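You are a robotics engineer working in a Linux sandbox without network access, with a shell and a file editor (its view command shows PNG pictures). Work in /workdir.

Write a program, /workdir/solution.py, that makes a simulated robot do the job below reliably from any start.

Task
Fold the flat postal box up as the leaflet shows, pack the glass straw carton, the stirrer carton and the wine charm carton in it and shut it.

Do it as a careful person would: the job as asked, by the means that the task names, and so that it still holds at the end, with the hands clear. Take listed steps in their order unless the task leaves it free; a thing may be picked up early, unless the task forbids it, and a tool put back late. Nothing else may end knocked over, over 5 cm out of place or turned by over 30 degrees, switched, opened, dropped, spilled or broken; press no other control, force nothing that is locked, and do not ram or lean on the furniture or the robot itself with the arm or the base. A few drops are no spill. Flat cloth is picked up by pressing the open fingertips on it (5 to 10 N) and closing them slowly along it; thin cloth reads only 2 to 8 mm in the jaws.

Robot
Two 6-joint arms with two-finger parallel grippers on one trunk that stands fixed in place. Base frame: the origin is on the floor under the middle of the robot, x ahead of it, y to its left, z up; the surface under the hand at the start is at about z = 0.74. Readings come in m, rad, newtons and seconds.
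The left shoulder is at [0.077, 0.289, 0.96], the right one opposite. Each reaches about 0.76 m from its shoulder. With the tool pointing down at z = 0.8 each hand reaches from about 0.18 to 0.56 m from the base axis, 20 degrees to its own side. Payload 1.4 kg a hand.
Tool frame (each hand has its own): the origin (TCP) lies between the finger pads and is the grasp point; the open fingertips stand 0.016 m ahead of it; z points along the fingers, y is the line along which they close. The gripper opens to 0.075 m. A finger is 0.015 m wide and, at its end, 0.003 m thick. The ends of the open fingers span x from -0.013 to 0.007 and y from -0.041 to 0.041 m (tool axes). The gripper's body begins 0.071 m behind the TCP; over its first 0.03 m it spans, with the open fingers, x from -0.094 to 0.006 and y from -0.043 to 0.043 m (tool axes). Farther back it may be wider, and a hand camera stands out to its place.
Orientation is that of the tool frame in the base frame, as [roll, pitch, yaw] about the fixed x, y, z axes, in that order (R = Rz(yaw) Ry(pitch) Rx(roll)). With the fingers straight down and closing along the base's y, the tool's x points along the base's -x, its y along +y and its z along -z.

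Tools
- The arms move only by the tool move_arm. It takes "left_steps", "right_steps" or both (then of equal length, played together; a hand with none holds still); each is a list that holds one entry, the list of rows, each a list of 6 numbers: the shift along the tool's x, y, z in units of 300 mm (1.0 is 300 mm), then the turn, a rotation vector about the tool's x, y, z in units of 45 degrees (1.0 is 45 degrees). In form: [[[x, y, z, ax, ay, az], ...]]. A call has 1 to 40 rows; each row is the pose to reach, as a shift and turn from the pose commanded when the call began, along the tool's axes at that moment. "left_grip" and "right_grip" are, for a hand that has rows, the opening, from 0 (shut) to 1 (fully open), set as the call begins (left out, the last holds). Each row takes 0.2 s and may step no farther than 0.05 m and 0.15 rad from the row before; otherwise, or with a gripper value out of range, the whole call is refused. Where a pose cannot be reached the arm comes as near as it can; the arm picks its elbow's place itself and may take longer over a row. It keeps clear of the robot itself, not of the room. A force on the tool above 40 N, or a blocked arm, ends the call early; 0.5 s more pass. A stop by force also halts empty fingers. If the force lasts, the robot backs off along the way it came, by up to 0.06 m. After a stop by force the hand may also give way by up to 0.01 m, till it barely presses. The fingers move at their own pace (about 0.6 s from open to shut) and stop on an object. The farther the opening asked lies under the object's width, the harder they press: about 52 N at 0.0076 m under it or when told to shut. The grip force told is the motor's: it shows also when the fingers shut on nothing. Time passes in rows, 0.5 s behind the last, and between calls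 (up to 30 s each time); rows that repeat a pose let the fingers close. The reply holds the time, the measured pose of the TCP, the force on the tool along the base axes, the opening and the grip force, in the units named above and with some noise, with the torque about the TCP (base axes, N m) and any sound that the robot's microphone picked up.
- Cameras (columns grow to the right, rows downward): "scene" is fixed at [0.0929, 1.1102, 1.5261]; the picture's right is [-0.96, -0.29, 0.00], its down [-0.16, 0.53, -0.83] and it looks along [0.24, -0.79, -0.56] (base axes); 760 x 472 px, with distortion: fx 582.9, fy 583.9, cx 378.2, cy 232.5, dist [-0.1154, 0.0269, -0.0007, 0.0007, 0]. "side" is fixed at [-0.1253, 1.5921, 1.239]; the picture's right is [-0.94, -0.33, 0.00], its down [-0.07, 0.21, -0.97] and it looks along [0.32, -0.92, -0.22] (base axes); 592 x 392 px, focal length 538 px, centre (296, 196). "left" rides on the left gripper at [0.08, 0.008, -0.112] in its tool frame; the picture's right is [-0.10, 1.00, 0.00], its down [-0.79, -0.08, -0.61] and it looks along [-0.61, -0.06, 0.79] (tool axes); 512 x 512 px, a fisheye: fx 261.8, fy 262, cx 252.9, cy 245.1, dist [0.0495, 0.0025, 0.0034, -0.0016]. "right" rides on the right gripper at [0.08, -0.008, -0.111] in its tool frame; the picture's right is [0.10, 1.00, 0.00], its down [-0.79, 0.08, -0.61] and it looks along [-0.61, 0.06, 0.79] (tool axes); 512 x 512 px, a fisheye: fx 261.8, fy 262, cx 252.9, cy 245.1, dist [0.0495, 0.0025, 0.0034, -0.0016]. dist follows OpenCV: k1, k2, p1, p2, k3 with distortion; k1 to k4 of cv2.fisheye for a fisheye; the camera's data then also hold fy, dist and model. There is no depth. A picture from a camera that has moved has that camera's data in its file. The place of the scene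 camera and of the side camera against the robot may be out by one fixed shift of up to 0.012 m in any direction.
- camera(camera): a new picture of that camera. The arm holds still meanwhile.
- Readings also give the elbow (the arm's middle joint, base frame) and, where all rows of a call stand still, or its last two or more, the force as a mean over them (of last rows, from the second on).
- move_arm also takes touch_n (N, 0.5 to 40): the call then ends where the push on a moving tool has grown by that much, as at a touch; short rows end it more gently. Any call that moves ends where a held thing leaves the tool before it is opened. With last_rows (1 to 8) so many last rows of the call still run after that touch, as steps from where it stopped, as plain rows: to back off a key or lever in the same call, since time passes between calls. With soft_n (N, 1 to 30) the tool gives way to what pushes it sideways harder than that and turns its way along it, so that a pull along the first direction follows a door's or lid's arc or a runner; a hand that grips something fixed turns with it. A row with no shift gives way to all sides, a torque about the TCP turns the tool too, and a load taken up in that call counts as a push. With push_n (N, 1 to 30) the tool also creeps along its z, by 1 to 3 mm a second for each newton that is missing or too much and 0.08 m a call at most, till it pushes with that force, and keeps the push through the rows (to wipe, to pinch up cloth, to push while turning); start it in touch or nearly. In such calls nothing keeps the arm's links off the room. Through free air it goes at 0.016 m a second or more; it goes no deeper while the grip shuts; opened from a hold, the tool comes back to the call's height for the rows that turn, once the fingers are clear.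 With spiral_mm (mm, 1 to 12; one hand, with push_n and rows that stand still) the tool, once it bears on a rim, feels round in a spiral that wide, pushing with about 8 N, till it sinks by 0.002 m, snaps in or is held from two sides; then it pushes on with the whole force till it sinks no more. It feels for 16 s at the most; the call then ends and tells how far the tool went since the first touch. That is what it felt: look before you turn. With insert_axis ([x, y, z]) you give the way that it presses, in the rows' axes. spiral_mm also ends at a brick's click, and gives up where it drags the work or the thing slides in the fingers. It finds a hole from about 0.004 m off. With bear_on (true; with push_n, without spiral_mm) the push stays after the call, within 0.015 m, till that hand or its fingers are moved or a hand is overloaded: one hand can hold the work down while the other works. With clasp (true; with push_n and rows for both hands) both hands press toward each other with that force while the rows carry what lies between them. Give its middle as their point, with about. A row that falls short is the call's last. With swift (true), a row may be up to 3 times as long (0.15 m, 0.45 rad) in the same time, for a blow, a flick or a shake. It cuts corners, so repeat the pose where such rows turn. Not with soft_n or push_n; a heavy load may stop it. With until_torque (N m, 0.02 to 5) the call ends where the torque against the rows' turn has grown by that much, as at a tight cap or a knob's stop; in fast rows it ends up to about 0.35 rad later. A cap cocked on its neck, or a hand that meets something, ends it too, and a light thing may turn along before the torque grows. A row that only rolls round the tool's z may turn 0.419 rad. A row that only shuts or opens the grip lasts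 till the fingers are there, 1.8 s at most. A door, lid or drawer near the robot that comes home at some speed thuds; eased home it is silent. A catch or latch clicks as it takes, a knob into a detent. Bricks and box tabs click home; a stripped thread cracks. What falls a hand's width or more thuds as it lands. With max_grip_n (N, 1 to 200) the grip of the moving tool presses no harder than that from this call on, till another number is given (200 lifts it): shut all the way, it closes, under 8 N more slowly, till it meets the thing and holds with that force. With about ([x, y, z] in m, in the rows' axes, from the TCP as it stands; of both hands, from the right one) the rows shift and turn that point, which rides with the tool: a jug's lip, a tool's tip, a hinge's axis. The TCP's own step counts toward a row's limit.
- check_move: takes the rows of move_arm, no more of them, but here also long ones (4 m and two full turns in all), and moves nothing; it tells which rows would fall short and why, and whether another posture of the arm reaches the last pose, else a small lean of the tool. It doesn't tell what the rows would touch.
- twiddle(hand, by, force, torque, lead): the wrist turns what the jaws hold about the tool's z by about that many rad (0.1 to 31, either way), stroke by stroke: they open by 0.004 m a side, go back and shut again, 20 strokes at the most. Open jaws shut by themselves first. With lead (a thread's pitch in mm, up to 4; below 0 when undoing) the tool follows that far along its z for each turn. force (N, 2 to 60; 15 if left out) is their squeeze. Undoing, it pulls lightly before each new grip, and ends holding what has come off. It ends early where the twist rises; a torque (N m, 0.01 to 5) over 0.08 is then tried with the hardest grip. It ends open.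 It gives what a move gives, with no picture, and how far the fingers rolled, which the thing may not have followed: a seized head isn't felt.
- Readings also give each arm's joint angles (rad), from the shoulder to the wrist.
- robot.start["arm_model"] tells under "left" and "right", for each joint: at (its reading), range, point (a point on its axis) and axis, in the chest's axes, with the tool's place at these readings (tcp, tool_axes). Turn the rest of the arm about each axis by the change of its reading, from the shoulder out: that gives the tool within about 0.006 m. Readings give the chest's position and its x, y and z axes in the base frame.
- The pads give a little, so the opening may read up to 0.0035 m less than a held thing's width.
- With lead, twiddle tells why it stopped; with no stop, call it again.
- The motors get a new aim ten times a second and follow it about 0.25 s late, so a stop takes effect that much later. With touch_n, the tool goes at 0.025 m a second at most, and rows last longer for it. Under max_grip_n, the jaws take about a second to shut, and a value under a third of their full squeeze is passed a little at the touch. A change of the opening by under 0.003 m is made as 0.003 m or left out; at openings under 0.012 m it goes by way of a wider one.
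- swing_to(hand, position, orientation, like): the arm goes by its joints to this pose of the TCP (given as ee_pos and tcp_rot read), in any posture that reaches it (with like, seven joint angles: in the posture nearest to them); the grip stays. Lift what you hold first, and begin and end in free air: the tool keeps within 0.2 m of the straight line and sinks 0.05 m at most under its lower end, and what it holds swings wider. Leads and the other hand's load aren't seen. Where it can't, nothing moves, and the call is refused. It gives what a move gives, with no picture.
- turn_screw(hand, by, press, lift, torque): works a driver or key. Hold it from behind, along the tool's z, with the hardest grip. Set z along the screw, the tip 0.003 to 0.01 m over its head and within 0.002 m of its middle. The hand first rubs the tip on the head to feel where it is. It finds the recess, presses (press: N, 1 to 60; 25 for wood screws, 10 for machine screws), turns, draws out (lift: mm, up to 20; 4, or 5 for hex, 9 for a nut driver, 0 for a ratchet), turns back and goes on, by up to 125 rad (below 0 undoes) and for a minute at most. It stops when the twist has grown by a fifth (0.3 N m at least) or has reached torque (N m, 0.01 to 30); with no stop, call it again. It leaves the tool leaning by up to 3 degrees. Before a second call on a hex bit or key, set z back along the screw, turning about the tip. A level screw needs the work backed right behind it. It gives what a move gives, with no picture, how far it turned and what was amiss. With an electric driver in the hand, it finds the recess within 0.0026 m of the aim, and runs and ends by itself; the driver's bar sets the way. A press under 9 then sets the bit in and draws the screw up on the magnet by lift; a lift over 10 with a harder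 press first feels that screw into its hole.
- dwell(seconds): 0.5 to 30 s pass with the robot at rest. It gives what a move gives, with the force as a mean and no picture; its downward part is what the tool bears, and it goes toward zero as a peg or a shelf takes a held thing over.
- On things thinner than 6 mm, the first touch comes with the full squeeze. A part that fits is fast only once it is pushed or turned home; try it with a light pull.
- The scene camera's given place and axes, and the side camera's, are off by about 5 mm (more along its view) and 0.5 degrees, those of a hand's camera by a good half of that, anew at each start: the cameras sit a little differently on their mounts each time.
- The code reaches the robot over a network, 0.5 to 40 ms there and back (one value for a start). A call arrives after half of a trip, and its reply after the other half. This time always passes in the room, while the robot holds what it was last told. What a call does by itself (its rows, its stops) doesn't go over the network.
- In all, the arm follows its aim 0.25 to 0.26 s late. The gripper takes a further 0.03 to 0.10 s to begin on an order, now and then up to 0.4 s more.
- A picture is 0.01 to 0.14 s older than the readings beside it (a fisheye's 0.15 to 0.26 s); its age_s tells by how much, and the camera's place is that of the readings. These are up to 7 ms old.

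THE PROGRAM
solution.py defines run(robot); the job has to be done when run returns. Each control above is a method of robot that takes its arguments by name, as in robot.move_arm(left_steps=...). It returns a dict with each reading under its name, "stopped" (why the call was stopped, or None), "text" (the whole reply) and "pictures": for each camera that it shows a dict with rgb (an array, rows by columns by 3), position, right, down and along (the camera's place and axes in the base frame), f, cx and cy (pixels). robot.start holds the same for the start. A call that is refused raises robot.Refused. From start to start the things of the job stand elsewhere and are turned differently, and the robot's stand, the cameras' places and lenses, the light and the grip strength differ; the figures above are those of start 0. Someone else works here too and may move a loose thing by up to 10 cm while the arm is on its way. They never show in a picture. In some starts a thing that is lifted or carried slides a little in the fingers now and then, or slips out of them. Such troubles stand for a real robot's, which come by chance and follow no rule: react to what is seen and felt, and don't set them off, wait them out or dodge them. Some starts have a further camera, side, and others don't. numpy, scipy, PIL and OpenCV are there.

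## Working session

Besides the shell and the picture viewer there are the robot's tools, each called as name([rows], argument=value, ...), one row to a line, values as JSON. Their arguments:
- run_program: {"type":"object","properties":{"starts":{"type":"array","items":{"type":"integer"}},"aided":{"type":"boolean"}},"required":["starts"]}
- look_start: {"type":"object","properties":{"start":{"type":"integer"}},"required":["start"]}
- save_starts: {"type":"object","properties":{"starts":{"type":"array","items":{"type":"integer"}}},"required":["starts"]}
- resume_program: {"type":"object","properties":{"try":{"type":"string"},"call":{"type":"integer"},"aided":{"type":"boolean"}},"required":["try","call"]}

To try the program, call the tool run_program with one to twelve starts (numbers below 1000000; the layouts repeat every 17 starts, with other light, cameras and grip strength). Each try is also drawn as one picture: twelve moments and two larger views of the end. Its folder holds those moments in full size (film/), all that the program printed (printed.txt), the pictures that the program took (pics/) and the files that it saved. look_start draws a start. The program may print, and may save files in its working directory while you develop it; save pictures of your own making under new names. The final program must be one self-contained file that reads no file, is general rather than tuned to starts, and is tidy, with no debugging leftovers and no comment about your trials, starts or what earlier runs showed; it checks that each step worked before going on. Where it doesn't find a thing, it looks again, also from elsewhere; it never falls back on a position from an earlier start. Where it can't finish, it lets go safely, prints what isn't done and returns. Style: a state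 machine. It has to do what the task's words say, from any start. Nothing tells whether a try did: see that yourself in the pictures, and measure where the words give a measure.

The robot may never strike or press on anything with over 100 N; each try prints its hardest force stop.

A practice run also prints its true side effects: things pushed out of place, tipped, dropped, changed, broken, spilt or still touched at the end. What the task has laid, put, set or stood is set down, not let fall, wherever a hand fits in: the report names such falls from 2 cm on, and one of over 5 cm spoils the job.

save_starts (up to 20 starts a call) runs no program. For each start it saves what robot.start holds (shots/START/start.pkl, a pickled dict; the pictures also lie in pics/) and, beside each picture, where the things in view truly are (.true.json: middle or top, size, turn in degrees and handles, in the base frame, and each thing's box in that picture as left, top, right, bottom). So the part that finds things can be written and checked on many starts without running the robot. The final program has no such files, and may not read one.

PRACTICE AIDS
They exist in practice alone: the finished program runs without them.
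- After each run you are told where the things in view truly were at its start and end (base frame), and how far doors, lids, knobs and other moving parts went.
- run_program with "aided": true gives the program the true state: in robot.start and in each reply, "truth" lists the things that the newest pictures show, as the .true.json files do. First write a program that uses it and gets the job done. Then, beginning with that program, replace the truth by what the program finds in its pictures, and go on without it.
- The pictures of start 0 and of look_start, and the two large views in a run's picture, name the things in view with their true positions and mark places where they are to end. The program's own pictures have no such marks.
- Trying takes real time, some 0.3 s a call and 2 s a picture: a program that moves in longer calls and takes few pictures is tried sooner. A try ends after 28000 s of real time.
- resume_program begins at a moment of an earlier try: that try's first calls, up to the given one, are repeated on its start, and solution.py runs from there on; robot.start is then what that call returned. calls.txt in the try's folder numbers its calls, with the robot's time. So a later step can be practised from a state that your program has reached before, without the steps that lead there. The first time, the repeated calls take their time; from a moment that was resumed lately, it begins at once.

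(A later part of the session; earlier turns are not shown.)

```bash
cd /workdir/src; cat d4_scene.py
```

```text
# ======================================================================== the cartons

LYING_SPREAD = np.array([0.02, 0.02, 0.002, 0.002, 0.002, 0.3])
HELD_SPREAD = np.array([0.006, 0.002, 0.004, 0.01, 0.05, 0.01])
Sighting = namedtuple('Sighting', 'merit pose size')
Load = namedtuple('Load', 'carton grip balls')


def silhouette(size, eye):
    """Points on the outline of a block that stands on the origin, as it is seen from `eye`."""
    facing = np.array([-1, 1])[:, None] * (eye - size * UP / 2) > size / 2
    points = []
    for axis, a, b in product(range(3), (0, 1), (0, 1)):
        first, second = (axis + 1) % 3, (axis + 2) % 3
        if facing[a, first] != facing[b, second]:
            shares = np.linspace(-0.42, 0.42, int(size[axis] / 0.01) + 3)
            points += [np.roll([share, a - 0.5, b - 0.5], axis) for share in shares]
    return (np.array(points) + UP / 2) * size


def unhidden(view, points, panels):
    """Which of the points neither an arm nor a panel hides."""
    rays = points - view.eye
    before_panels = cast(view.eye, unit(rays)[None], panels[None])[0][0] > norm(rays) - 0.008
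    return before_panels & view.shows(shrunk(view.open, 2), view.project(points))


class Carton:
    """A carton is known by its hue. Its frame lies under its middle, with x along it.

    `slot` is its place in the box, and `berth` its pose in the box's frame once it has been packed.
    """

    def __init__(self, name, size, hues, slot):
        self.name, self.size, self.hues, self.slot = name, np.array(size), hues, slot
        self.pose, self.berth = None, None

    def top(self, carton_pose):
        """Points all over its upper face."""
        return apply(carton_pose, np.mgrid[-0.45:0.45:12j, -0.35:0.35:4j, 1:2].reshape(3, -1).T * self.size)

    def gaps(self, points):
        local = apply(inverse(self.pose), points) - UP * self.size / 2
        return norm(np.maximum(np.abs(local) - self.size / 2, 0))

    def patches(self, view):
        """The patches of the carton's hue, closed over its print and over the parts that glare has washed out."""
        hue, strength = view.colours(0.7, GLARE_TINT)
        aside = np.radians(np.abs(wrap(hue - np.mean(self.hues))) - np.ptp(self.hues) / 2) * strength
        faint = view.open & (view.shade > 2.9) & (strength > 0.06) & (aside < 0.02) & (np.abs(hue - 55) > 33)
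        mask = ndimage.binary_propagation(shrunk(faint & (strength > 0.2) & (aside < 0), 1), mask=shrunk(faint, 1))
        mask = joined(patches(shrunk(grown(mask, 4), 3), 60), mask)
        return [ndimage.binary_fill_holes(patch) for patch in patches(shrunk(grown(mask, 16), 16), 60)[:3]]

    def shows_at(self, carton_pose, view, panels):
        """Whether a view has the carton's hue on most of what it would show of it at that pose."""
        points = self.top(carton_pose)
        pixels = view.project(points)[unhidden(view, points, panels)]
        return len(pixels) > 12 and view.shows(joined(self.patches(view), view.open), pixels).mean() > 0.6

    @staticmethod
    def fitted(view, patch, size, guess, spread, panels):
        """The pose near the guess at which a block's outline runs round the patch. The box's panels may hide it."""
        inside, outside = (cv2.distanceTransform(np.uint8(mask), cv2.DIST_L2, 5) for mask in (patch, ~patch))
        distances, step = blur(outside - inside, 1), np.zeros(6)
        for window in (20, 10, 6, 4, 3, 2, 2):
            poses = np.array([guess @ nudge((step + change) * spread) for change in 0.04 * np.eye(7, 6, -1)])
            points = apply(poses, silhouette(size, apply(inverse(poses[0]), view.eye)))
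            seen, misses = unhidden(view, points[0], panels), sample(distances, view.project(points))
            slopes, weights = (misses[1:] - misses[0]) / 0.04, seen / (1 + (misses[0] / window) ** 2) ** 2
            step -= np.linalg.solve((slopes * weights) @ slopes.T + np.eye(6), (slopes * weights) @ misses[0] + step)
        hits = seen & (np.abs(misses[0]) < 2.5)
        return Sighting(hits.mean() - 0.5 * (seen & ~hits).mean(), guess @ nudge(step * spread), size)

    def sightings(self, view, panels):
        """How the carton might lie to show as it does: on its broad face, or on its narrow one."""
        length, (height, width) = self.size[0], sorted(self.size[1:])
        for patch, size in product(self.patches(view), np.array([[length, width, height], [length, height, width]])):
            spots = view.on_level(np.argwhere(patch)[:, ::-1], TABLE + 0.003 + 0.7 * size[2])
            middle, (first, second), turn = cv2.minAreaRect(np.float32(spots[:, :2] * 1000))
            guess = pose(np.r_[middle, 3] / 1000 + UP * TABLE, about(UP, turn + 90 * (first < second)))
            guesses = [guess] if max(first, second) > 400 * length else []
            if self.pose is not None and norm(self.pose[:2, 3] - guess[:2, 3]) < 0.04:
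                guesses.append(on_table(place_of(self.pose)) @ pose(UP * 0.003))
            for guess in guesses:
                sighting = self.fitted(view, patch, size, guess, LYING_SPREAD, panels)
                doubt = 0.15 * (size[2] > height) + norm(view.eye - guess[:3, 3]) / 5
                yield sighting._replace(merit=sighting.merit - doubt)


# ======================================================================== all that is known

class Scene:
    """The arms, the box, the cartons and the room round them, as far as they have been seen."""

    def __init__(self, start):
        self.arms = {hand: Arm(hand, start) for hand in SIDE}
        self.tracker, self.carried = Tracker(self.arms), None
        self.cartons = [Carton('glass straw carton', (0.125, 0.04, 0.019), (155, 205), (0.013, 0)),
                        Carton('stirrer carton', (0.115, 0.034, 0.018), (-110, -27), (0.007, -0.05)),
                        Carton('wine charm carton', (0.075, 0.045, 0.02), (-24, 22), (0.01, 0.054))]
        self.furniture = self.room = Room(TALLEST, (0, 0.2))

    @property
    def box(self):
        return on_table(self.tracker.belief.state[PLACE])

    @property
    def angles(self):
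        return angles_in(self.tracker.belief.state)

    @property
    def panels(self):
        return poses_in(self.tracker.belief.state)

    def find(self, carton, views, least_merit=0.35):
        """Place a carton where the best of the views shows it; returns whether any does."""
        sightings = [sighting for view in views for sighting in carton.sightings(view, self.panels)]
        merit, found, size = max(sightings, key=lambda sighting: sighting.merit, default=(0, None, None))
        if merit < least_merit:
            return False
        place = place_of(found)
        if carton.pose is not None and carton.pose[:3, 0] @ found[:3, 0] < 0:
            place[2] += 180
        carton.pose, carton.size = on_table(place) @ pose(UP * 0.004), size
        self.note_cartons()
        return True

    def in_box(self, carton):
        if carton.pose is None or self.angles['front'] < 80:
            return False
        return (np.abs(apply(inverse(self.box), carton.pose[:3, 3])[:2]) < [0.06, 0.09]).all()

    def furnish(self, views):
        self.furniture = Room.carved([view for view in views if view.arm])
        middles = [carton.pose[:3, 3] for carton in self.cartons if carton.pose is not None]
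        if middles:
            self.furniture = self.furniture.with_tray(np.mean(middles, 0))
        self.note_cartons()

    def others(self, carton):
        """The other cartons whose places are known; those that are packed go along with the box."""
        for other in self.cartons:
            if other.berth is not None:
                other.pose = self.box @ other.berth
        return [other for other in self.cartons if other is not carton and other.pose is not None]

    def note_cartons(self):
        lying = self.others(self.carried and self.carried.carton)
        self.room = self.furniture.with_cartons([carton for carton in lying if not self.in_box(carton)])

    def bed(self, carton):
        """The height at which a carton comes to lie in its slot: on the floor, or on one that has fallen there."""
        outline = apply(self.box, carton.top(pose([*carton.slot, -0.01])))
        below = [other for other in self.others(carton) if other.gaps(outline).min() < 0.008]
        return CARD + max([other.size[2] for other in below], default=0)

    def pick_up(self, carton, grip):
        balls = np.array(list(product((-0.4, 0, 0.4), (-0.3, 0.3), [0.5]))) * carton.size
        self.carried = Load(carton, grip, apply(inverse(grip.tool), balls))
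        self.note_cartons()

    def see_grip(self, view):
        """Correct the grip for how far the carried carton has slid lengthwise in the jaws."""
        carton, grip, _ = self.carried
        guess = view.arm.tool @ inverse(grip.tool)
        sightings = [carton.fitted(view, patch, carton.size, guess, HELD_SPREAD, self.panels)
                     for patch in carton.patches(view)]
        best = max(sightings, key=lambda sighting: sighting.merit, default=None)
        if best and best.merit > 0.3:
            slid = (inverse(guess) @ best.pose)[0, 3]
            self.pick_up(carton, grip.shifted(-X * slid * (abs(slid) > 0.003)))
```

```bash
cd /workdir/src; sed -n 30,200p a_geometry.py; cat c_box.py f_planner.py
```

```text
class Hopeless(Trouble):
    """A step has been tried as often as makes sense."""


def norm(vectors):
    return np.sqrt(np.square(vectors).sum(-1))


def dot(a, b):
    return (a * b).sum(-1)


def unit(vectors):
    return vectors / norm(vectors)[..., None]


def cross(a, b):
    a, b = np.asarray(a), np.asarray(b)
    return a[..., [1, 2, 0]] * b[..., [2, 0, 1]] - a[..., [2, 0, 1]] * b[..., [1, 2, 0]]


def rotation(vector):
    return cv2.Rodrigues(np.array(vector, float))[0]


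def rotation_vector(axes):
    return cv2.Rodrigues(np.array(axes))[0].ravel()


def about(axis, degrees):
    return rotation(axis * np.radians(degrees))


def spin(axis, radians):
    """Rotations about the coordinate axis with that number, for an array of angles."""
    i, j = (axis + 1) % 3, (axis + 2) % 3
    axes = np.zeros(np.shape(radians) + (3, 3))
    axes[..., axis, axis] = 1
    axes[..., i, i] = axes[..., j, j] = np.cos(radians)
    axes[..., j, i] = np.sin(radians)
    axes[..., i, j] = -axes[..., j, i]
    return axes


def pose(point, axes=np.eye(3)):
    matrix = np.zeros(np.shape(point)[:-1] + (4, 4))
    matrix[..., :3, :3], matrix[..., :3, 3], matrix[..., 3, 3] = axes, point, 1
    return matrix


def nudge(change):
    """The pose that is given as a shift and a rotation vector."""
    return pose(change[:3], rotation(change[3:]))


def inverse(matrix):
    return np.linalg.inv(matrix)


def change_to(start, end):
    """The shift and the rotation vector that lead from one pose to another, along the axes of the first."""
    change = inverse(start) @ end
    return np.r_[change[:3, 3], rotation_vector(change[:3, :3])]


def apply(matrix, points):
    """Carry one point or a list of points by a pose, or by each of an array of poses."""
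    points = np.asarray(points, float)
    origin = matrix[..., :3, 3] if points.ndim == 1 else matrix[..., None, :3, 3]
    return points @ matrix[..., :3, :3].swapaxes(-1, -2) + origin


def frame(z, x):
    z = unit(z)
    x = unit(x - z * (x @ z))
    return np.column_stack([x, cross(z, x), z])


def on_table(place):
    """The pose of what lies on the table at (x, y, heading)."""
    place = np.asarray(place, float)
    return pose(place * [1, 1, 0] + UP * TABLE, spin(2, np.radians(place[..., 2])))


def azimuth(direction):
    return np.degrees(np.arctan2(direction[1], direction[0]))


def wrap(degrees):
    return (degrees + 180) % 360 - 180


def place_of(matrix):
    return np.array([matrix[0, 3], matrix[1, 3], azimuth(matrix[:3, 0])])


def effort(start, goals):
    """How far the outer parts of the box have to go between places."""
    return np.hypot(norm((goals - start)[..., :2]), np.radians(wrap((goals - start)[..., 2])) * 0.2)


# ======================================================================== the box
# The box's frame lies under the middle of its floor: x points to the lid, y to the left side, z up.
# A panel is given as it lies in the flat blank; its angle counts from there, toward the inside.
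# The floor's own angle tips the whole box over its front crease.

CARD = 0.003
Panel = namedtuple('Panel', 'parent crease axis outline')
Hinge = namedtuple('Hinge', 'point outward normal axis')


def _panels():
    def mirrored(points):
        return [(x, -y) for x, y in points][::-1]

    def whole(half):
        return half + mirrored(half)

    side = [(-0.0732, 0.1015), (0.0732, 0.1015), (0.0732, 0.1548), (-0.0732, 0.1548)]
    back_ear = [(0.0732, 0.1035), (0.132, 0.1035), (0.132, 0.1425), (0.112, 0.1535), (0.0732, 0.1535)]
    front_ear = [(-x, y) for x, y in back_ear][::-1]
    wing = [(0.134, 0.097), (0.266, 0.097), (0.249, 0.142), (0.187, 0.142), (0.171, 0.135), (0.156, 0.125),
            (0.143, 0.112)]
    inner = [(-0.1363, 0.0985), (-0.188, 0.0975), (-0.188, 0.074), (-0.191, 0.072), (-0.191, 0.042), (-0.188, 0.04)]
    table = {
        'floor': (None, (-0.0766, 0), -Y, whole([(0.0766, 0.1015), (-0.0766, 0.1015)])),
        'side_l': ('floor', (0, 0.1015), X, side),
        'side_r': ('floor', (0, -0.1015), -X, mirrored(side)),
        'ear_lf': ('side_l', (-0.0732, 0), Y, front_ear),
        'ear_rf': ('side_r', (-0.0732, 0), Y, mirrored(front_ear)),
        'ear_lb': ('side_l', (0.0732, 0), -Y, back_ear),
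        'ear_rb': ('side_r', (0.0732, 0), -Y, mirrored(back_ear)),
        'front': ('floor', (-0.0766, 0), Y, whole([(-0.0766, 0.1025), (-0.1296, 0.1025)])),
        'top': ('front', (-0.1296, 0), Y, whole([(-0.1296, 0.0985), (-0.1363, 0.0985)])),
        'inner': ('top', (-0.1363, 0), Y, whole(inner)),
        'back': ('floor', (0.0766, 0), -Y, whole([(0.1297, 0.1015), (0.0766, 0.1015)])),
        'lid': ('back', (0.1297, 0), -Y, whole([(0.273, 0.097), (0.1297, 0.097)])),
        'wing_l': ('lid', (0, 0.097), X, wing),
        'wing_r': ('lid', (0, -0.097), -X, mirrored(wing)),
        'flap': ('lid', (0.273, 0), -Y, whole([(0.318, 0.079), (0.273, 0.091)])),
    }
    return {name: Panel(parent, np.array([*crease, CARD / 2]), axis, np.array(outline))
            for name, (parent, crease, axis, outline) in table.items()}


PANELS = _panels()
NUMBER = {name: number for number, name in enumerate(PANELS)}
HINGES = list(PANELS)[1:]
SIDES, WINGS = ('side_l', 'side_r'), ('wing_l', 'wing_r')
EARS = ('ear_lf', 'ear_rf', 'ear_lb', 'ear_rb')
FRONT_WALL = ('front', 'top', 'inner')
PANEL_LOW = np.array([[*panel.outline.min(0), 0] for panel in PANELS.values()])
PANEL_HIGH = np.array([[*panel.outline.max(0), CARD] for panel in PANELS.values()])


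def panel_poses(angles):
    """For each panel, the pose that carries it from the flat blank to its place in the box's frame."""
    return _panel_poses(tuple(angles.get(name, 0) for name in PANELS))


@lru_cache(4000)
def _panel_poses(angles):
    poses = []
    for panel, angle in zip(PANELS.values(), angles):
        turn, parent = about(panel.axis, angle), poses[NUMBER[panel.parent]] if panel.parent else np.eye(4)
        poses.append(parent @ pose(panel.crease - turn @ panel.crease, turn))
    return np.array(poses)


def panel_pose(name, angles):
    return panel_poses(angles)[NUMBER[name]]


def hinge(name, angles):
    """A point of a panel's crease, the way from there to its free edge, its inner normal and its axis."""
    matrix, panel = panel_pose(name, angles), PANELS[name]
    axis, normal = matrix[:3, :3] @ panel.axis, matrix[:3, 2]
    return Hinge(apply(matrix, panel.crease), cross(normal, axis), normal, axis)


def with_children(name):
    return [name] + [member for child in HINGES if PANELS[child].parent == name for member in with_children(child)]


def panel_gaps(points, poses):
    """How far points (..., n, 3) are from each of the panels at poses (..., panels, 4, 4): (..., panels, n)."""
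    local = (points[..., None, :, :] - poses[..., None, :3, 3]) @ poses[..., :3, :3]
    beyond = np.maximum(PANEL_LOW[:, None] - local, local - PANEL_HIGH[:, None])
    return norm(np.maximum(beyond, 0)) + np.minimum(beyond.max(-1), 0)


def outline_points(angles):
    """Points round all the panels, in the box's frame."""
    points = []
    for panel, matrix in zip(PANELS.values(), panel_poses(angles)):
        for a, b in zip(panel.outline, np.roll(panel.outline, -1, 0)):
            line = np.linspace(a, b, int(norm(b - a) / 0.04) + 1, endpoint=False)
            points.append(apply(matrix, np.c_[line, np.zeros(len(line))]))
    points = np.vstack(points)
    return points[np.unique(np.round(points / 0.012), axis=0, return_index=True)[1]]


# ======================================================================== the planner
# A step offers each hand many options, as stops in the box's frame. The planner picks those that
# the arms reach and that leave the most room, and finds a better place for the box if there are none.

Stop = namedtuple('Stop', 'phase way opening angles')
Option = namedtuple('Option', 'merit touch stops detail', defaults=[None])
Fits = namedtuple('Fits', 'numbers merits rooms shares balls')
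Plan = namedtuple('Plan', 'score worker holder')
LEAST_ROOM, AMPLE_ROOM = 0.003, 0.02
MOST_GIVE = 0.105       # an arm whose command lies much farther ahead than this counts as blocked
EDGE_MARGIN = 0.03      # pressing on card nearer to the table's edge than this could tip the box off
THINGS = 'things'


def rating(merits, rooms):
    return np.where(rooms > LEAST_ROOM, merits + np.minimum(rooms / AMPLE_ROOM, 1), -np.inf)


class Stance:
    """An option that a hand has taken up; `share` is the part of the forces that the arm is strong enough for."""

    def __init__(self, hand, option, share):
        self.hand, self.option, self.share = hand, option, share

    def path(self, scene):
        """The stops by their phase, for the box as it is now."""
        path = defaultdict(list)
        for stop in self.option.stops(scene.angles):
            way = stop.way.adjusted(NOTHING, stop.way.force * (self.share - 1)).within(scene.box)
            path[stop.phase].append(stop._replace(way=way))
        return path


def ways_of(*phases):
    return [stop.way for stops in phases for stop in stops]


class Choices:
    """The options of one hand in which its gripper clears the box, as arrays over option and stop.

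    They are of no use where the arm is too weak for `least_share` of their forces.
    """

    def __init__(self, options, angles, least_share=0):
        paths = [list(option.stops(angles)) for option in options]

        def table(value):
            return np.array([[value(stop) for stop in path] for path in paths])

        tools, openings = table(lambda stop: stop.way.tool), table(lambda stop: stop.opening)
        poses, wrenches = table(lambda stop: panel_poses(stop.angles)), table(lambda stop: stop.way.wrench)
        balls = gripper_balls(tools, openings)
        gaps = np.array([panel_gaps(*pair).min(0) for pair in zip(np.float32(balls), np.float32(poses))])
        gaps -= GRIPPER[:, 3]
        touched = np.array([[name in option.touch for name in PANELS] for option in options])
        gaps[..., :FINGERS] += np.where(touched, 1, 0.004)[..., None]
        rooms = np.minimum(gaps.min((1, 2)), (balls[..., 2] - GRIPPER[:, 3])[..., FINGERS:].min((1, 2)))
        kept = np.flatnonzero(rooms > LEAST_ROOM)
        self.options = [options[number] for number in kept]
        self.merits, self.rooms = np.array([option.merit for option in self.options]), rooms[kept]
        self.tools, self.openings, self.poses, self.wrenches = tools[kept], openings[kept], poses[kept], wrenches[kept]
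        self.together = np.array([stop.phase not in ('above', 'alone') for stop in paths[0]])
        self.among_things, self.least_share = THINGS in options[0].touch, least_share

    def hopes(self, hand, boxes):
        """For poses of the box, a rating that no option passes there."""
        stops = np.unique(np.linspace(0, self.together.sum() - 1, 4).astype(int))
        tools = self.tools[:, self.together][:, stops]
        margins = np.array([solve_arm(hand, box @ tools)[1].min(1) for box in boxes])
        return rating(self.merits, np.minimum(self.rooms, 0.1 * margins)).max(1, initial=-np.inf)

    def fits(self, hand, box, room, most):
        """The best options with the box at that pose, the very best first."""
        joints, margins = solve_arm(hand, box @ self.tools)
        numbers = np.flatnonzero(0.1 * margins.min(1) > LEAST_ROOM)
        joints, wrenches = joints[numbers], self.wrenches[numbers] @ np.kron(np.eye(2), box[:3, :3].T)
        jacobians = jacobian(hand, joints)
        gives = (jacobians @ wrenches[..., None])[..., 0] / STIFFNESS
        shares = MOST_GIVE / norm(gives[..., None, :] @ jacobians[..., :3]).max((1, 2), initial=MOST_GIVE)
        merits = np.where(shares > self.least_share, self.merits[numbers] + 2 * (shares - 1), -np.inf)
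        loaded = joints + gives * shares[:, None, None]
        rooms = np.minimum(self.rooms[numbers], 0.1 * np.minimum(margins[numbers], limit_margin(loaded)).min(1))
        best = np.argsort(-rating(merits, rooms))[:most]
        numbers, joints, loaded, pressing = numbers[best], joints[best], loaded[best], wrenches[best, :, 2:3] < -1

        balls = arm_balls(hand, joints, self.openings[numbers])
        links = slice(len(GRIPPER), len(GRIPPER) + 3)
        around = room.gaps(balls) - RADII
        around[..., :FINGERS] += 1 if self.among_things else 0.004
        tips = balls[..., :4, :]
        footing = np.where(pressing & (tips[..., 2] < TABLE + 0.012), room.behind_edge(tips) - EDGE_MARGIN, 1)
        to_panels = panel_gaps(balls[..., links, :], box @ self.poses[numbers]).min(2) - RADII[links]
        over_table = (balls[..., 2] - RADII - TABLE)[..., FINGERS:]
        hardest = norm(self.wrenches[..., :3]).sum(0).argmax()
        pushing = arm_balls(hand, loaded[:, [hardest]], self.openings[numbers][:, [hardest]])
        to_body = BARE_ROOM.gaps(pushing) - RADII + LEAST_ROOM
        all_gaps = around, footing, to_panels, over_table, to_body
        rooms = np.min([rooms[best]] + [gaps.min((1, 2)) for gaps in all_gaps], 0)

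        balls = np.concatenate([balls[:, self.together], pushing], 1)
        ratings = rating(merits[best], rooms)
        order = np.argsort(-ratings)[:np.isfinite(ratings).sum()]
        return Fits(numbers[order], merits[best][order], rooms[order], shares[best][order], balls[order])

    def best(self, box, room):
        """The best rating that either hand gets with the box at that pose."""
        fits = [self.fits(hand, box, room, 20) for hand in SIDE]
        return max(rating(fit.merits, fit.rooms).max(initial=-np.inf) for fit in fits)

    def stance(self, hand, fits, index):
        return Stance(hand, self.options[fits.numbers[index]], fits.shares[index])


class Step:
    """The choices of the working hand and of the one that holds the box, and the place that suits them best.

    `swing` holds points through which the step swings the card; a place where they brush something scores less.
    """

    def __init__(self, work, hold=None, home=None, hands=tuple(SIDE), in_line=0, swing=np.zeros((0, 3))):
        self.work, self.hold, self.home, self.hands, self.in_line, self.swing = work, hold, home, hands, in_line, swing

    def hopes(self, boxes):
        return np.max([self.work.hopes(hand, boxes) + (self.hold.hopes(OTHER[hand], boxes) if self.hold else 1)
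                       for hand in self.hands], 0)

    def plan(self, box, room, least=-np.inf):
        """The best plan that scores more than `least`, or None."""
        charge = 1.5 if room.gaps(apply(box, self.swing)).min(initial=1) < 0.01 else 0
        best, least = None, least + charge
        for hand in self.hands:
            workers = self.work.fits(hand, box, room, 40)
            if len(workers.numbers):
                plans = self.pairs(hand, workers, box, room, least) if self.hold else self.alone(hand, workers)
                for plan in plans:
                    if plan.score > least:
                        best, least = plan._replace(score=plan.score - charge), plan.score
        return best

    def alone(self, hand, workers):
        yield Plan(rating(workers.merits, workers.rooms)[0] + 1, self.work.stance(hand, workers, 0), None)

    def pairs(self, hand, workers, box, room, least):
        """Ever better plans in which the other hand holds the box, clear of the working one."""
        holders = self.hold.fits(OTHER[hand], box, room, 300)
        hopes, sideways = rating(holders.merits, holders.rooms), self.hold.tools[holders.numbers, 1, 1, 3]
        for index, score in enumerate(rating(workers.merits, workers.rooms)):
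            offsets = self.in_line * np.abs(sideways - self.work.tools[workers.numbers[index], -1, 1, 3])
            for first in range(0, len(hopes), 20):
                if score + hopes[first] <= least:
                    break
                part = slice(first, first + 20)
                spare = apart(holders.balls[part], workers.balls[index]).min(1) - 0.02
                scores = score + rating(holders.merits[part], np.minimum(holders.rooms[part], spare)) - offsets[part]
                if scores.max() > least:
                    least = scores.max()
                    yield Plan(least, self.work.stance(hand, workers, index),
                               self.hold.stance(OTHER[hand], holders, first + scores.argmax()))


def places_between(start, goals, count=25):
    change = goals - start
    change[..., 2] = wrap(change[..., 2])
    return start + change[..., None, :] * np.linspace(0, 1, count)[:, None]


class Ground:
    """The places to which the box can be slid, with or without turning it."""

    def __init__(self, scene, turning):
        self.room, self.outline, self.here = scene.room, outline_points(scene.angles), place_of(scene.box)
        self.turning, self.margin = turning, min(0.02, self.clearance(self.here) - 0.003)

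    def clearance(self, places):
        boxes = on_table(places)
        floor = apply(boxes, np.c_[PANELS['floor'].outline, np.zeros(4)])
        return np.minimum(self.room.gaps(apply(boxes, self.outline)).min(-1), self.room.behind_edge(floor).min(-1))

    def stations(self, home):
        """Free places round `home`, the nearest first."""
        turns = np.arange(-180, 180, 12) if self.turning else [self.here[2] - home[2]]
        places = np.array(list(product(np.arange(-8, 9) * 0.025, np.arange(-14, 9) * 0.025, turns))) + home
        places = places[self.clearance(places) > 0.02]
        return places[np.argsort(effort(home, places))]

    def path_to(self, goal):
        """Places on a free way to the goal, straight or round one corner; None if there is no such way."""
        corners = np.vstack([(self.here + places_between(self.here, goal)[-1]) / 2, self.stations(goal)])
        corners = corners[np.argsort(effort(self.here, corners) + effort(goal, corners), kind='stable')]
        for some in np.array_split(corners[:3000], 30):
            paths = np.hstack([places_between(self.here, some, 15), places_between(goal, some, 15)[:, -2::-1]])
            free = self.clearance(paths).min(1) > self.margin
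            if free.any():
                return paths[free.argmax()]
        return None


def better_place(step, ground, least):
    """The way to a place where the step scores more than `least`, after a charge for being far from its home."""
    places, best = ground.stations(step.home), None
    for some in np.array_split(places[:1500], 10):
        if not len(some):
            break
        charges = 4 * effort(step.home, some)
        hopes = step.hopes(on_table(some)) - charges
        for index in np.argsort(hopes)[::-1][:8]:
            plan = hopes[index] > least and step.plan(on_table(some[index]), ground.room, least + charges[index])
            path = ground.path_to(some[index]) if plan else None
            if path is not None:
                best, least = path, plan.score - charges[index] + 0.05
        if best is not None and least > 1 - charges.max():
            break
    return best


def best_slide(choices, places, scene):
    """The grip in which one hand takes the box farthest along the places, and the places that it gets to."""
    slides = []
    for hand in SIDE:
        fits = choices.fits(hand, scene.box, scene.room, 20)
        for index, number in enumerate(fits.numbers):
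            joints, margins = solve_arm(hand, on_table(places)[:, None] @ choices.tools[number])
            gaps = (scene.room.gaps(arm_balls(hand, joints, choices.openings[number])) - RADII).min(-1)
            rooms = np.minimum.accumulate(np.minimum(0.1 * margins, gaps).min(1))
            count = np.count_nonzero(rooms > 2 * LEAST_ROOM)
            if count > 2:
                score = 6 * count / len(places) + rating(fits.merits[index], min(fits.rooms[index], rooms[count - 1]))
                slides.append((score, choices.stance(hand, fits, index), places[:count]))
    return max(slides, key=lambda slide: slide[0])[1:] if slides else None
```

```bash
cd /workdir/src; cat g_steps.py; wc -l ../solution.py a_geometry.py b_arm.py c_box.py d*.py e_motion.py e2_eyes.py f_planner.py g_steps.py h_job.py
```

```text
# ======================================================================== the steps

# With the box at these places (x, y, heading), both arms reach its sides, its body, or its lid while that lies flat.
SIDES_HOME, BODY_HOME, LID_HOME = np.array([[0.41, 0.15, 30], [0.41, 0.17, 82], [0.52, 0.135, 160]])
RIM = 0.056
PAST_EARS = -0.008 * X      # cartons go down ahead of their slots, clear of the back ears


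def _finger_skin():
    """Points on the shut fingers, from their tip."""
    points = []
    for z in np.r_[np.linspace(0.0145, -0.005, 20), np.linspace(-0.007, -0.055, 21)]:
        thickness = np.interp(-z, [-0.015, 0, 0.02, 0.04, 0.057], [0.003, 0.0048, 0.01, 0.017, 0.024])
        points += product((0.0065, np.interp(-z, [-0.015, 0.04], [-0.005, -0.05])), (thickness, -thickness), [z])
    return np.array(points) - TIP


FINGER_SKIN = _finger_skin()

# The middle of the free edge by which a panel is folded, its width, and how far aside a hand may take it.
FreeEdge = namedtuple('FreeEdge', 'spot width aside')
FREE_EDGES = {'side_l': FreeEdge((0, 0.1548), 0.0533, 0.05), 'side_r': FreeEdge((0, -0.1548), 0.0533, 0.05),
              'wing_l': FreeEdge((0.218, 0.142), 0.045, 0.018), 'wing_r': FreeEdge((0.218, -0.142), 0.045, 0.018)}
WING_FOLDS = {'wing_l': (146, 154, 160), 'wing_r': (148, 158, 166)}


def home_for(name):
    return SIDES_HOME if name in SIDES else LID_HOME


def rest_after(fold):
    """The angle to which card springs back from a fold that was held for some seconds."""
    return 0.64 * max(fold - 11, 0)


def edge_height(name, angles):
    return apply(panel_pose(name, angles), [*FREE_EDGES[name].spot, 0])[2]


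def lean(toward, tilt, roll):
    """Fingers down, then pointing by `tilt` toward an azimuth; `roll` turns the jaws."""
    return about(UP, toward) @ about(Y, -tilt) @ about(UP, roll) @ DOWN


def slope(tilt, side, roll):
    """Fingers down, then pointing by `side` to the left and by `tilt` toward the lid."""
    return about(Y, -tilt) @ about(X, side) @ about(UP, roll) @ DOWN


def lowest_corner(axes):
    """The x of the fingertip's corner that meets a level face first."""
    return 0.001 if abs(axes[2, 0]) < 0.05 else -0.005 if axes[2, 0] > 0 else 0.007


def lying(angles):
    return [name for name, matrix in zip(PANELS, panel_poses(angles)) if matrix[2, 2] > 0.99]


def upright_stops(way, opening, height, angles):
    yield Stop('hover', way.shifted(UP * height), opening, angles)
    yield Stop('near', way.shifted(UP * height / 2), opening, angles)
    yield Stop('work', way, opening, angles)


# ---- a hand that holds the box down

def hold_stops(way, opening, later, angles):
    yield Stop('above', way.shifted(UP * 0.06), opening, angles)
    yield Stop('hold', way, opening, angles)
    yield Stop('alone', way.shifted(), opening, {**angles, **later})


def floor_holds(spots, force, later, angles):
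    """Options to press the shut fingers on flat card, at spots that are given with their merit."""
    leans = [(0, 0, roll) for roll in range(0, 360, 60)] + list(product(range(0, 360, 45), (18, 35), range(0, 360, 90)))
    touch = lying(angles)
    return [Option(merit - tilt / 200, touch,
                   partial(hold_stops, Way([*spot, 0.001], lean(toward, tilt, roll), -UP * force), 0, later))
            for spot, merit in spots for toward, tilt, roll in leans]


def rim_holds(force, later, places=(-0.06, 0, 0.06), azimuths=(-90, -45, 0, 45, 90), tilts=(20, 35, 48)):
    """Options to press the shut fingers on the top of the front wall."""
    return [Option(-tilt / 200 - abs(y) * 3, FRONT_WALL + EARS[:2],
                   partial(hold_stops, Way([-0.0732, y, RIM], lean(toward, tilt, roll), -UP * force), 0, later))
            for y, toward, tilt, roll in product(places, azimuths, tilts, range(0, 360, 45))]


# ---- raising a flat panel by its edge, between the open jaws of one hand

class JawLift(namedtuple('JawLift', 'name along flip side')):
    """One fingertip presses the blank inside of the crease; the other one grips the panel's edge and rises."""

    def way(self, inside, roll, opening, press=0, lift=0, pull=0):
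        crease, outward, _, axis = hinge(self.name, {})
        crease = crease + axis * (([*FREE_EDGES[self.name].spot, 0] - crease) @ axis + self.along)
        across = outward * np.cos(np.radians(roll)) + UP * np.sin(np.radians(roll))
        up = cross(axis, across)
        fingers = about(across, self.side) @ -up
        axes = frame(fingers, cross(across * self.flip, fingers))
        at = np.array([lowest_corner(axes), -self.flip * opening / 2, TIP[2]])
        force = up * lift - UP * press - outward * pull
        return Way(crease - outward * inside + UP * CARD / 2, axes, force, at, cross(across * opening, up * lift))

    def rows(self, inside, rest):
        """The panel's angle, the hand's roll, the opening and the outer finger's lift, as the hand rolls."""
        width, first = FREE_EDGES[self.name].width, np.radians(-2.4)
        height = width * np.sin(np.radians(rest) - first) - inside * np.sin(first)
        for roll in first + np.radians([0, 2, 4.5, 7, 10, 13.5, 17, 21]):
            slant = np.arcsin(min((height + inside * np.sin(roll)) / width, 0.94))
            angle = np.degrees(roll + slant)
            opening = width * np.cos(slant) + inside * np.cos(roll) + CARD / 2 * np.sin(slant)
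            lift = 0.19 / width * min((angle - rest) / 13, 1) * np.cos(slant)
            yield angle, np.degrees(roll), opening, lift * (1 if rest < 2 else np.interp(slant, [0.1, 0.5], [0.7, 0]))

    def inside(self, opening, rest):
        return opening - FREE_EDGES[self.name].width * np.cos(np.radians(rest))

    def stops(self, angles):
        inside = self.inside(0.069, angles[self.name])
        yield Stop('hover', self.way(inside, -2.4, WIDE).shifted(UP * 0.06), WIDE, angles)
        yield Stop('work', self.way(inside, -2.4, WIDE, 24), WIDE, angles)
        yield Stop('work', self.way(inside, 20, 0.06, 24), 0.06, {**angles, self.name: 50})


def edge_lifting(name, angles):
    touch, aside = with_children(name) + lying(angles), FREE_EDGES[name].aside * 0.6
    lifts = [JawLift(name, *rest) for rest in product((0, -aside, aside), (1, -1), (0, -12, 12, -25, 25))]
    options = [Option(-abs(lift.side) / 100 - abs(lift.along) * 6, touch, lift.stops, lift) for lift in lifts]
    return Step(Choices(options, angles, least_share=0.9), home=home_for(name))


# ---- pushing a panel round with the shut fingers

def against(name, angles, spot, axes, force):
    """The shut fingers touch the outer face of a panel, with their tip behind that spot of the blank."""
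    matrix, number, skin = panel_pose(name, angles), NUMBER[name], FINGER_SKIN @ axes.T
    local = skin @ matrix[:3, :3] + [*spot, 0]
    over = ((local >= PANEL_LOW[number]) & (local <= PANEL_HIGH[number]))[:, :2].all(1)
    tip = apply(matrix, [*spot, -local[over, 2].max()])
    tip[2] = max(tip[2], -skin[:, 2].min())
    return Way(tip, axes, matrix[:3, 2] * force)


def behind(name, angles, spot, axes, force, depth=0.014):
    """The shut fingers touch a rising panel from outside, with their tip `depth` below that spot of its edge."""
    _, outward, normal, _ = hinge(name, angles)
    away, skin = hinge(name, {}).outward, FINGER_SKIN @ axes.T
    if outward @ away < 0:
        return against(name, angles, spot - away[:2] * depth, axes, force)
    edge = apply(panel_pose(name, angles), [*spot, 0])
    height = max(edge[2] - depth, 0) - skin[:, 2].min()
    below = edge[2] - height - skin[:, 2]
    offsets = np.where(below >= 0, -below * (outward @ away) / max(outward[2], 0.05) - skin @ away, -1)
    contact = skin[offsets.argmax()]
    inward = 0 if name == 'lid' else np.interp(outward[2], [0.35, 0.8], [5, 0])
    return Way(edge + away * offsets.max() + UP * (height - edge[2]) + contact, axes,
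               normal * force - outward * inward, TIP + contact @ axes)


def push_stops(name, spot, axes, stages, angles):
    """Get behind a panel's free edge and push it through the stages: (phase, angles, force)."""
    rest, away = sum(angles[key] for key in stages[0][1]), hinge(name, {}).outward
    first = behind(name, angles, spot, axes, 0)
    under = (apply(panel_pose(name, angles), [*spot, 0]) - apply(first.tool, TIP)) @ away
    back = away * (under + 0.014) if rest < 90 else -hinge(name, angles).normal * 0.015
    yield Stop('hover', first.shifted(back + UP * 0.05), 0, angles)
    yield Stop('near', first.shifted(back), 0, angles)
    yield Stop('work', first.pushing(first.force * 0.8), 0, angles)
    for phase, stage, force in stages:
        more, state = sum(stage.values()) - rest, {**angles, **stage}
        if more > 5:
            yield Stop(phase, behind(name, state, spot, axes, force * min(more / 14, 1)), 0, state)


def pushing_leans(inward, gap):
    """Axes, with their merit, in which the fingertips get under an edge that stands `gap` above the table."""
    gap = np.clip(gap, 0.008, 0.016)
    for turn, tilt, roll in product((0, -30, 30, -60, 60), (8, 20, 32, 42), range(0, 360, 45)):
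        axes = lean(azimuth(inward) + turn, tilt, roll)
        skin = FINGER_SKIN @ axes.T
        height, reach = skin[:, 2] - skin[:, 2].min(), skin @ inward
        bite = reach[height < gap - 0.005].max() - reach[(height > gap - 0.001) & (height < gap + 0.008)].max()
        if bite > 0.0005:
            yield axes, min(bite, 0.004) * 100 - abs(turn) / 250 - 0.4


def sweeping(name, angles):
    """Fold a side or a wing far over, so that it springs back to a right angle."""
    edge, (_, outward, _, axis) = FREE_EDGES[name], hinge(name, {})
    rising = (20, 30, 42, 55, 68, 82, 96, 110, 124, 136)
    if name in SIDES:
        stages = [('work', {name: angle}, 3.8) for angle in rising]
        stages += [('bear', {name: 143}, 11), ('bear', {name: 149}, 20)]
        spots = [((x, outward[1] * y), 3 * y - 1.5 * abs(x))
                 for x in (-0.11, -0.05, 0, 0.05, 0.11) for y in (-0.04, -0.01, 0.02)]
    else:
        stages = [('work', {name: angle}, 4.5) for angle in rising + WING_FOLDS[name]]
        spots = [((0.218 + x, -outward[1] * y), -3 * y) for x in (-0.06, -0.03, 0, 0.03) for y in (0, 0.02, 0.045)]
    options = [Option(merit - 0.1 * abs(k), with_children(name) + ['lid'],
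                      partial(push_stops, name, edge.spot + axis[:2] * edge.aside * k, axes, stages))
               for axes, merit in pushing_leans(-outward, edge_height(name, angles)) for k in (0, -1, 1)]
    holds = floor_holds(spots, 16, stages[-1][1], angles)
    return Step(Choices(options, angles), Choices(holds, angles), home_for(name))


# ---- rolling the front wall over the ears

# The front wall's angle as it rises, and by how much its top and the inner wall give meanwhile.
FRONT_RISE = [(12, 4, 3), (22, 8, 7), (32, 10, 9), (44, 10, 9), (56, 9, 8), (68, 8, 7), (80, 8, 7), (90, 12, 10)]
# The inner fingertip's place from the front crease, the tool's tilt, the opening, the angles of the
# wall's top and of the inner wall, and the push of the outer finger on the front wall.
FRONT_ROLL = [(0.024, 0.091, 22, 0.066, 28, 12, 0), (0.036, 0.08, 22, 0.066, 47, 12, 0),
              (0.043, 0.068, 22, 0.066, 66, 12, 0), (0.046, 0.056, 22, 0.06, 80, 14, 0),
              (0.0455, 0.046, 17, 0.051, 86, 22, 3), (0.0435, 0.035, 11, 0.047, 88, 36, 7),
              (0.041, 0.023, 5, 0.043, 90, 46, 9), (0.0385, 0.012, 0, 0.04, 90, 52, 9)]


def roll_stops(y, side, roll, angles):
    def given(name, give):
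        return max(angles[name] + give / 2, give)

    stages = [('work', {'front': front, 'top': given('top', top), 'inner': given('inner', inner)}, 3.2)
              for front, top, inner in FRONT_RISE]
    forward = Y * np.sign(slope(26, side, roll)[0, 1])
    for phase, way, _, state in push_stops('inner', np.array([-0.188, y]), slope(26, side, roll), stages, angles):
        opening = np.interp(sum(state[name] for name in FRONT_WALL), [41, 83], [0, 0.066])
        yield Stop(phase, Way(way.point, way.axes, way.force, way.at + forward * opening / 2), opening, state)
    for x, z, tilt, opening, top, inner, push in FRONT_ROLL:
        if top + inner < min(angles['top'] + angles['inner'] + 10, 130):
            continue
        axes, state = slope(tilt, side, roll), {**angles, 'front': 90, 'top': top, 'inner': inner}
        force, torque = hinge('inner', state).normal * 6.5 + X * push, cross(-axes @ forward * opening, X * push)
        way = Way(PANELS['front'].crease + [x, y, z], axes, force, TIP + forward * opening / 2, torque)
        yield Stop('roll', way, opening, state)


def rolling(angles):
    """Push the front wall up with the shut fingers, then roll the inner wall over it between the opened jaws."""
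    touch = FRONT_WALL + EARS[:2] + ('floor',)
    options = [Option(-abs(y) * 6 - abs(side) / 100, touch, partial(roll_stops, y, side, roll))
               for y, side, roll in product((0, -0.025, 0.025), (0, -15, 15, -30, 30), (90, -90))]
    spots = [((x, y), 0.1 - 3 * abs(y) - 3 * x) for x in (0.03, 0.055) for y in (-0.05, -0.025, 0, 0.025, 0.05)]
    holds = floor_holds(spots, 15, {'front': 90, 'top': 45, 'inner': 45}, angles)
    return Step(Choices(options, angles), Choices(holds, angles), BODY_HOME)


def clamping(angles):
    """Come down astride the front wall once it is rolled."""
    options = [Option(-abs(y) * 6 - abs(side) / 100, FRONT_WALL + EARS[:2] + ('floor',),
                      partial(upright_stops, Way([-0.073, y, 0.008], slope(0, side, roll)), 0.036, 0.085))
               for y, side, roll in product((0, -0.025, 0.025), (0, -15, 15, -30, 30), (90, -90))]
    return Step(Choices(options, angles), home=BODY_HOME)


def seating(angles):
    """Press the top of the front wall, so that the inner wall's tabs go home in their slots."""
    presses = rim_holds(18, {}, (0, -0.03, 0.03), range(0, 360, 45), (4, 12, 22))
    return Step(Choices(presses, angles), home=BODY_HOME)


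# ---- turning a panel that is held by its faces

def pinch(name, angles, spot, slant, flip):
    """The jaws hold a spot of a panel; the fingers point at its crease, turned by `slant` in its plane."""
    _, outward, normal, _ = hinge(name, angles)
    fingers = about(normal, slant) @ -outward
    point = apply(panel_pose(name, angles), [*spot, CARD / 2])
    return Way(point, frame(fingers, cross(normal * flip, fingers)), at=NOTHING)


def pinch_stops(first, turning, last, opening, angles):
    """Take a panel at `first`, turn it through the pairs (way, angles) and let it go at the pair `last`."""
    yield Stop('hover', first.withdrawn(0.045), opening, angles)
    yield Stop('near', first, opening, angles)
    for way, state in turning:
        yield Stop('work', way, CARD, state)
    yield Stop('ease', last[0], 0.024, last[1])
    yield Stop('leave', last[0].withdrawn(0.042), 0.024, last[1])


def bend_stops(name, spot, slant, flip, lag, fold, rest, along, angles):
    """Bend a panel to the angle `fold` and let it go at `rest`; the jaws meet it turned ahead by `lag`."""
    def held(angle, force=NOTHING):
        state = {**angles, **along, name: angle}
        return pinch(name, state, spot, slant, flip).pushing(force), state

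    start, opening = angles[name] + lag, 0.04 if name == 'flap' else 0.032
    first = Way(pinch(name, angles, spot, slant, flip).point, held(start)[0].axes, at=NOTHING)
    first = first.shifted(UP * max(0.002 - gripper_balls(first.tool, opening)[:, 2].min(), 0))
    turning = [held(angle, -UP * (0 if name == 'flap' else 2)) for angle in np.linspace(start, fold, 8)]
    return pinch_stops(first, turning, held(rest), opening, angles)


def ear_grip(name, reach, height, slant, flip):
    """The spot, slant and flip for a pinch that takes an ear from above."""
    along, across = hinge(name, {}).outward[0], hinge(PANELS[name].parent, {}).outward[1]
    return (along * (0.0732 + reach), across * (0.1015 + height)), along * across * (90 + slant), flip


def ear_bending(name, angles):
    """Take an ear from above and turn it about its upright crease, in two goes where the wrist cannot turn so far."""
    side, options = PANELS[name].parent, []
    slants, folds = (0, -15, 15, -28, 28, -40, 40), (161, 115) if angles[name] < 40 else (161,)
    for reach, slant, flip, lag, fold in product((0.044, 0.05), slants, (1, -1), (0, 18), folds):
        grip = ear_grip(name, reach, 0.0475, slant, flip)
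        fingers = apply(pinch(name, {side: 90, name: fold}, *grip).tool, FINGER_SKIN + TIP)
        if np.abs(fingers[fingers[:, 2] < RIM, 1]).max() < 0.0965:
            options.append(Option((fold - 161) / 80 - abs(slant) / 100 - (reach - 0.044) * 10 - lag / 100, (name, side),
                                  partial(bend_stops, name, *grip, lag, fold, rest_after(fold), {side: 90.5})))
    spots = [((x, y), -abs(x) - abs(y))
             for x in (-0.165, -0.105, -0.05, 0, 0.05, 0.105, 0.17) for y in (-0.065, 0, 0.065)
             if ('inner' if x < -0.08 else 'lid' if x > 0.08 else 'floor') in lying(angles)]
    holds = floor_holds(spots, 12, {name: 130}, angles)
    return Step(Choices(options, angles), Choices(holds, angles), BODY_HOME)


def tip_stops(ear, grip, tilt, angles):
    def held(floor, front, force):
        state = {**angles, 'floor': floor, 'front': front}
        return pinch(ear, state, *grip).pushing(-UP * force), state

    turning = [held(angle, max(angle, angles['front']), min(angle / 4, 4)) for angle in np.linspace(0, tilt, 6)]
    return pinch_stops(turning[0][0], turning, held(0, rest_after(tilt), 0), 0.032, angles)


def front_tipping(angles):
    """Take the box by a front ear and tip it forward, so that the table bends the front wall up."""
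    options = [Option((tilt - 38) / 20 - abs(slant) / 100, (ear, PANELS[ear].parent),
                      partial(tip_stops, ear, ear_grip(ear, 0.036, 0.041, slant, flip), tilt))
               for ear, slant, flip, tilt in product(EARS[:2], (0, -15, 15, -28, 28), (1, -1), (38, 32))]
    swing = np.vstack([outline_points({**angles, 'floor': tilt, 'front': tilt}) for tilt in (12, 25, 38)])
    return Step(Choices(options, angles), home=BODY_HOME, swing=swing[swing[:, 2] > 0.06])


def flap_bending(angles):
    options = [Option(-abs(slant) / 200 - lag / 60 - abs(y) * 2, ['flap'],
                      partial(bend_stops, 'flap', (0.305, y), slant, flip, lag, 137, rest_after(137), {}))
               for y, slant, flip, lag in product((0, -0.045, 0.045), (0, -20, 20, -40, 40), (1, -1), (0, 15, 30))]
    return Step(Choices(options, angles), Choices(rim_holds(10, {}), angles), BODY_HOME)


def raise_stops(wing, flip, first_slant, last_slant, top, angles):
    across = hinge(wing, {}).outward[1]

    def held(back, lid, slant, push):
        state = {**angles, 'back': back, 'lid': lid}
        _, outward, normal, _ = hinge('back', state)
        way = pinch(wing, state, (0.196, across * 0.128), across * slant, flip)
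        return way if push is None else way.pushing(normal * push + outward * 1.5), state

    turning = [held(back=angles['back'] + (top - angles['back']) * share,
                    lid=max(angles['lid'] * (1 - share), min(50 * share, 7)),
                    slant=first_slant + (last_slant - first_slant) * share,
                    push=min(20 * share, 3)) for share in np.linspace(0, 1, 8)]
    last = held(top * 0.62, angles['lid'] * 0.62, (first_slant + last_slant) / 2, None)
    return pinch_stops(turning[0][0].shifted(), turning, last, 0.03, angles)


def back_raising(angles):
    """Take the lid loosely by a wing and stand the back wall up. This also straightens a lid that has been shut."""
    flat, later = angles['lid'] < 20, {'back': 86, 'lid': 7}
    slants = product((0, -25), (-10, -25, -40, -55)) if flat else product((-40, -55, -70), (-40, -55, -70))
    options = [Option((top - 86) / 30 - abs(first - last) / 100, WINGS,
                      partial(raise_stops, wing, flip, first, last, top))
               for wing, flip, top, (first, last) in product(WINGS, (1, -1), (86, 76), slants)]
    spots = [((x, y), -3 * abs(y)) for x in (-0.03, 0) for y in (-0.05, 0, 0.05)]
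    holds = floor_holds(spots, 12, later, angles) if flat else rim_holds(12, later)
    return Step(Choices(options, angles), Choices(holds, angles), BODY_HOME)


# ---- sliding the box, packing it and shutting it

def handle_grips(names, angles):
    """The choices for taking the box by one of these sides; one that is still low is bent up in the jaws."""
    options = []
    for name, k, slant, flip, lag in product(names, (0, -1, 1), (0, -22, 22, -40, 40), (1, -1), (0, 15, 25, 35, 45)):
        edge, (_, outward, _, axis), fold = FREE_EDGES[name], hinge(name, {}), angles[name] + lag
        spot = edge.spot + (axis * edge.aside * 0.7 * k - outward * (0.017 if angles[name] > 45 else 0.009))[:2]
        if lag == 0 or fold < 70:
            stops = partial(bend_stops, name, spot, slant, flip, lag, fold, max(rest_after(fold), angles[name]), {})
            options.append(Option(-abs(slant) / 100 - lag / 60 - abs(k) / 8, [name, 'floor'], stops, name))
    return Choices(options, angles)


def carton_grips(carton):
    """Ways to hold a carton across its width, in its own frame, each with its merit."""
    leans = list(product((0, -12, 12, -24, 24, -34, 34), [0])) + list(product((0, -20, 20, -34, 34), (-11, 11)))
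    for x, (tilt, side), roll in product(carton.size[0] * np.array([0, -0.2, 0.2]), leans, (0, 180)):
        axes = slope(tilt, side, roll)
        way = Way([x, 0, 0.003 + abs(side) / 2000], axes, at=np.array([lowest_corner(axes), 0, TIP[2]]))
        yield way, -abs(tilt) / 100 - abs(x) * 15 - abs(side) / 9


def picking(carton, scene):
    """The choices for taking a carton where it lies, with the jaws as wide as its neighbours allow."""
    options, others = [], scene.others(carton)
    for way, merit in carton_grips(carton):
        for opening in np.minimum(carton.size[1] + np.array([0.024, 0.014, 0.007]), WIDE):
            balls = gripper_balls(way.within(carton.pose).tool, opening)
            if all((other.gaps(balls) - GRIPPER[:, 3]).min() > 0.003 for other in others):
                stops = partial(upright_stops, way.within(inverse(scene.box) @ carton.pose), opening, 0.08)
                leeway = opening - carton.size[1]
                options.append(Option(merit + 20 * leeway, (THINGS, 'floor'), stops, (way, opening)))
                break
    return Choices(options, scene.angles) if options else None


def lowering_stops(way, aside, opening, angles):
    """Come down beside a way, and go over to it just above the ground."""
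    yield Stop('hover', way.shifted(aside + UP * 0.08), opening, angles)
    for height in (0.065, 0.04, 0.012):
        yield Stop('near', way.shifted(aside + UP * height), opening, angles)
    for height in (0.012, 0.008, 0.004, 0):
        yield Stop('work', way.shifted(UP * height), opening, angles)


def placing(hand, carton, grips, height, angles):
    berths, opening = [pose([*carton.slot, height], about(UP, turn)) for turn in (0, 180)], carton.size[1] + 0.004
    options = [Option(merit, ['floor'], partial(lowering_stops, grip[0].within(berth), PAST_EARS, opening), grip)
               for (grip, merit), berth in product(grips, berths)]
    return Step(Choices(options, angles), home=BODY_HOME, hands=[hand])


SHUTTING = ([('work', {'back': back, 'lid': lid}, 2)
             for back, lid in ((44, 5), (55, 7), (66, 9), (78, 11), (87, 15), (88, 26), (88, 36), (88, 44))]
            + [('tuck', {'back': 88, 'lid': 50 + 6 * k}, 2 + 0.8 * k) for k in range(6)]
            + [('alone', {'back': 89, 'lid': 85}, 6), ('alone', {'back': 90, 'lid': 89}, 6)])


def shutting(angles):
    """One hand pushes the lid over; the fingers of the other stand on the front wall and lead the flap in."""
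    options = [Option(merit - abs(y) * 2, ('lid', 'flap'),
                      partial(push_stops, 'lid', np.array([0.262, y]), axes, SHUTTING))
               for axes, merit in pushing_leans(-X, 0.016) for y in (0, -0.03, 0.03)]
    guides = []
    for y, side, roll in product((0, -0.03, 0.03), (0, -15, 15), (90, 270)):
        axes = slope(21, side, roll)
        corner = np.array([lowest_corner(axes), -np.sign(axes[0, 1]) * 0.0055, TIP[2]])
        way = Way([-0.0738, y, 0.0555], axes, -UP * 14, corner)
        guides.append(Option(-abs(side) / 100 - abs(y) * 2, FRONT_WALL + EARS[:2] + ('lid', 'flap'),
                             partial(hold_stops, way, 0.005, {'back': 88, 'lid': 65, 'flap': 105})))
    return Step(Choices(options, angles), Choices(guides, angles), BODY_HOME, in_line=12)


  3108 ../solution.py
   132 a_geometry.py
   248 b_arm.py
   101 c_box.py
   161 d1_camera.py
   156 d2_edges.py
   288 d3_tracker.py
   174 d4_scene.py
    59 d_room.py
   232 e_motion.py
   201 e2_eyes.py
   231 f_planner.py
   445 g_steps.py
   543 h_job.py
  6079 total
```

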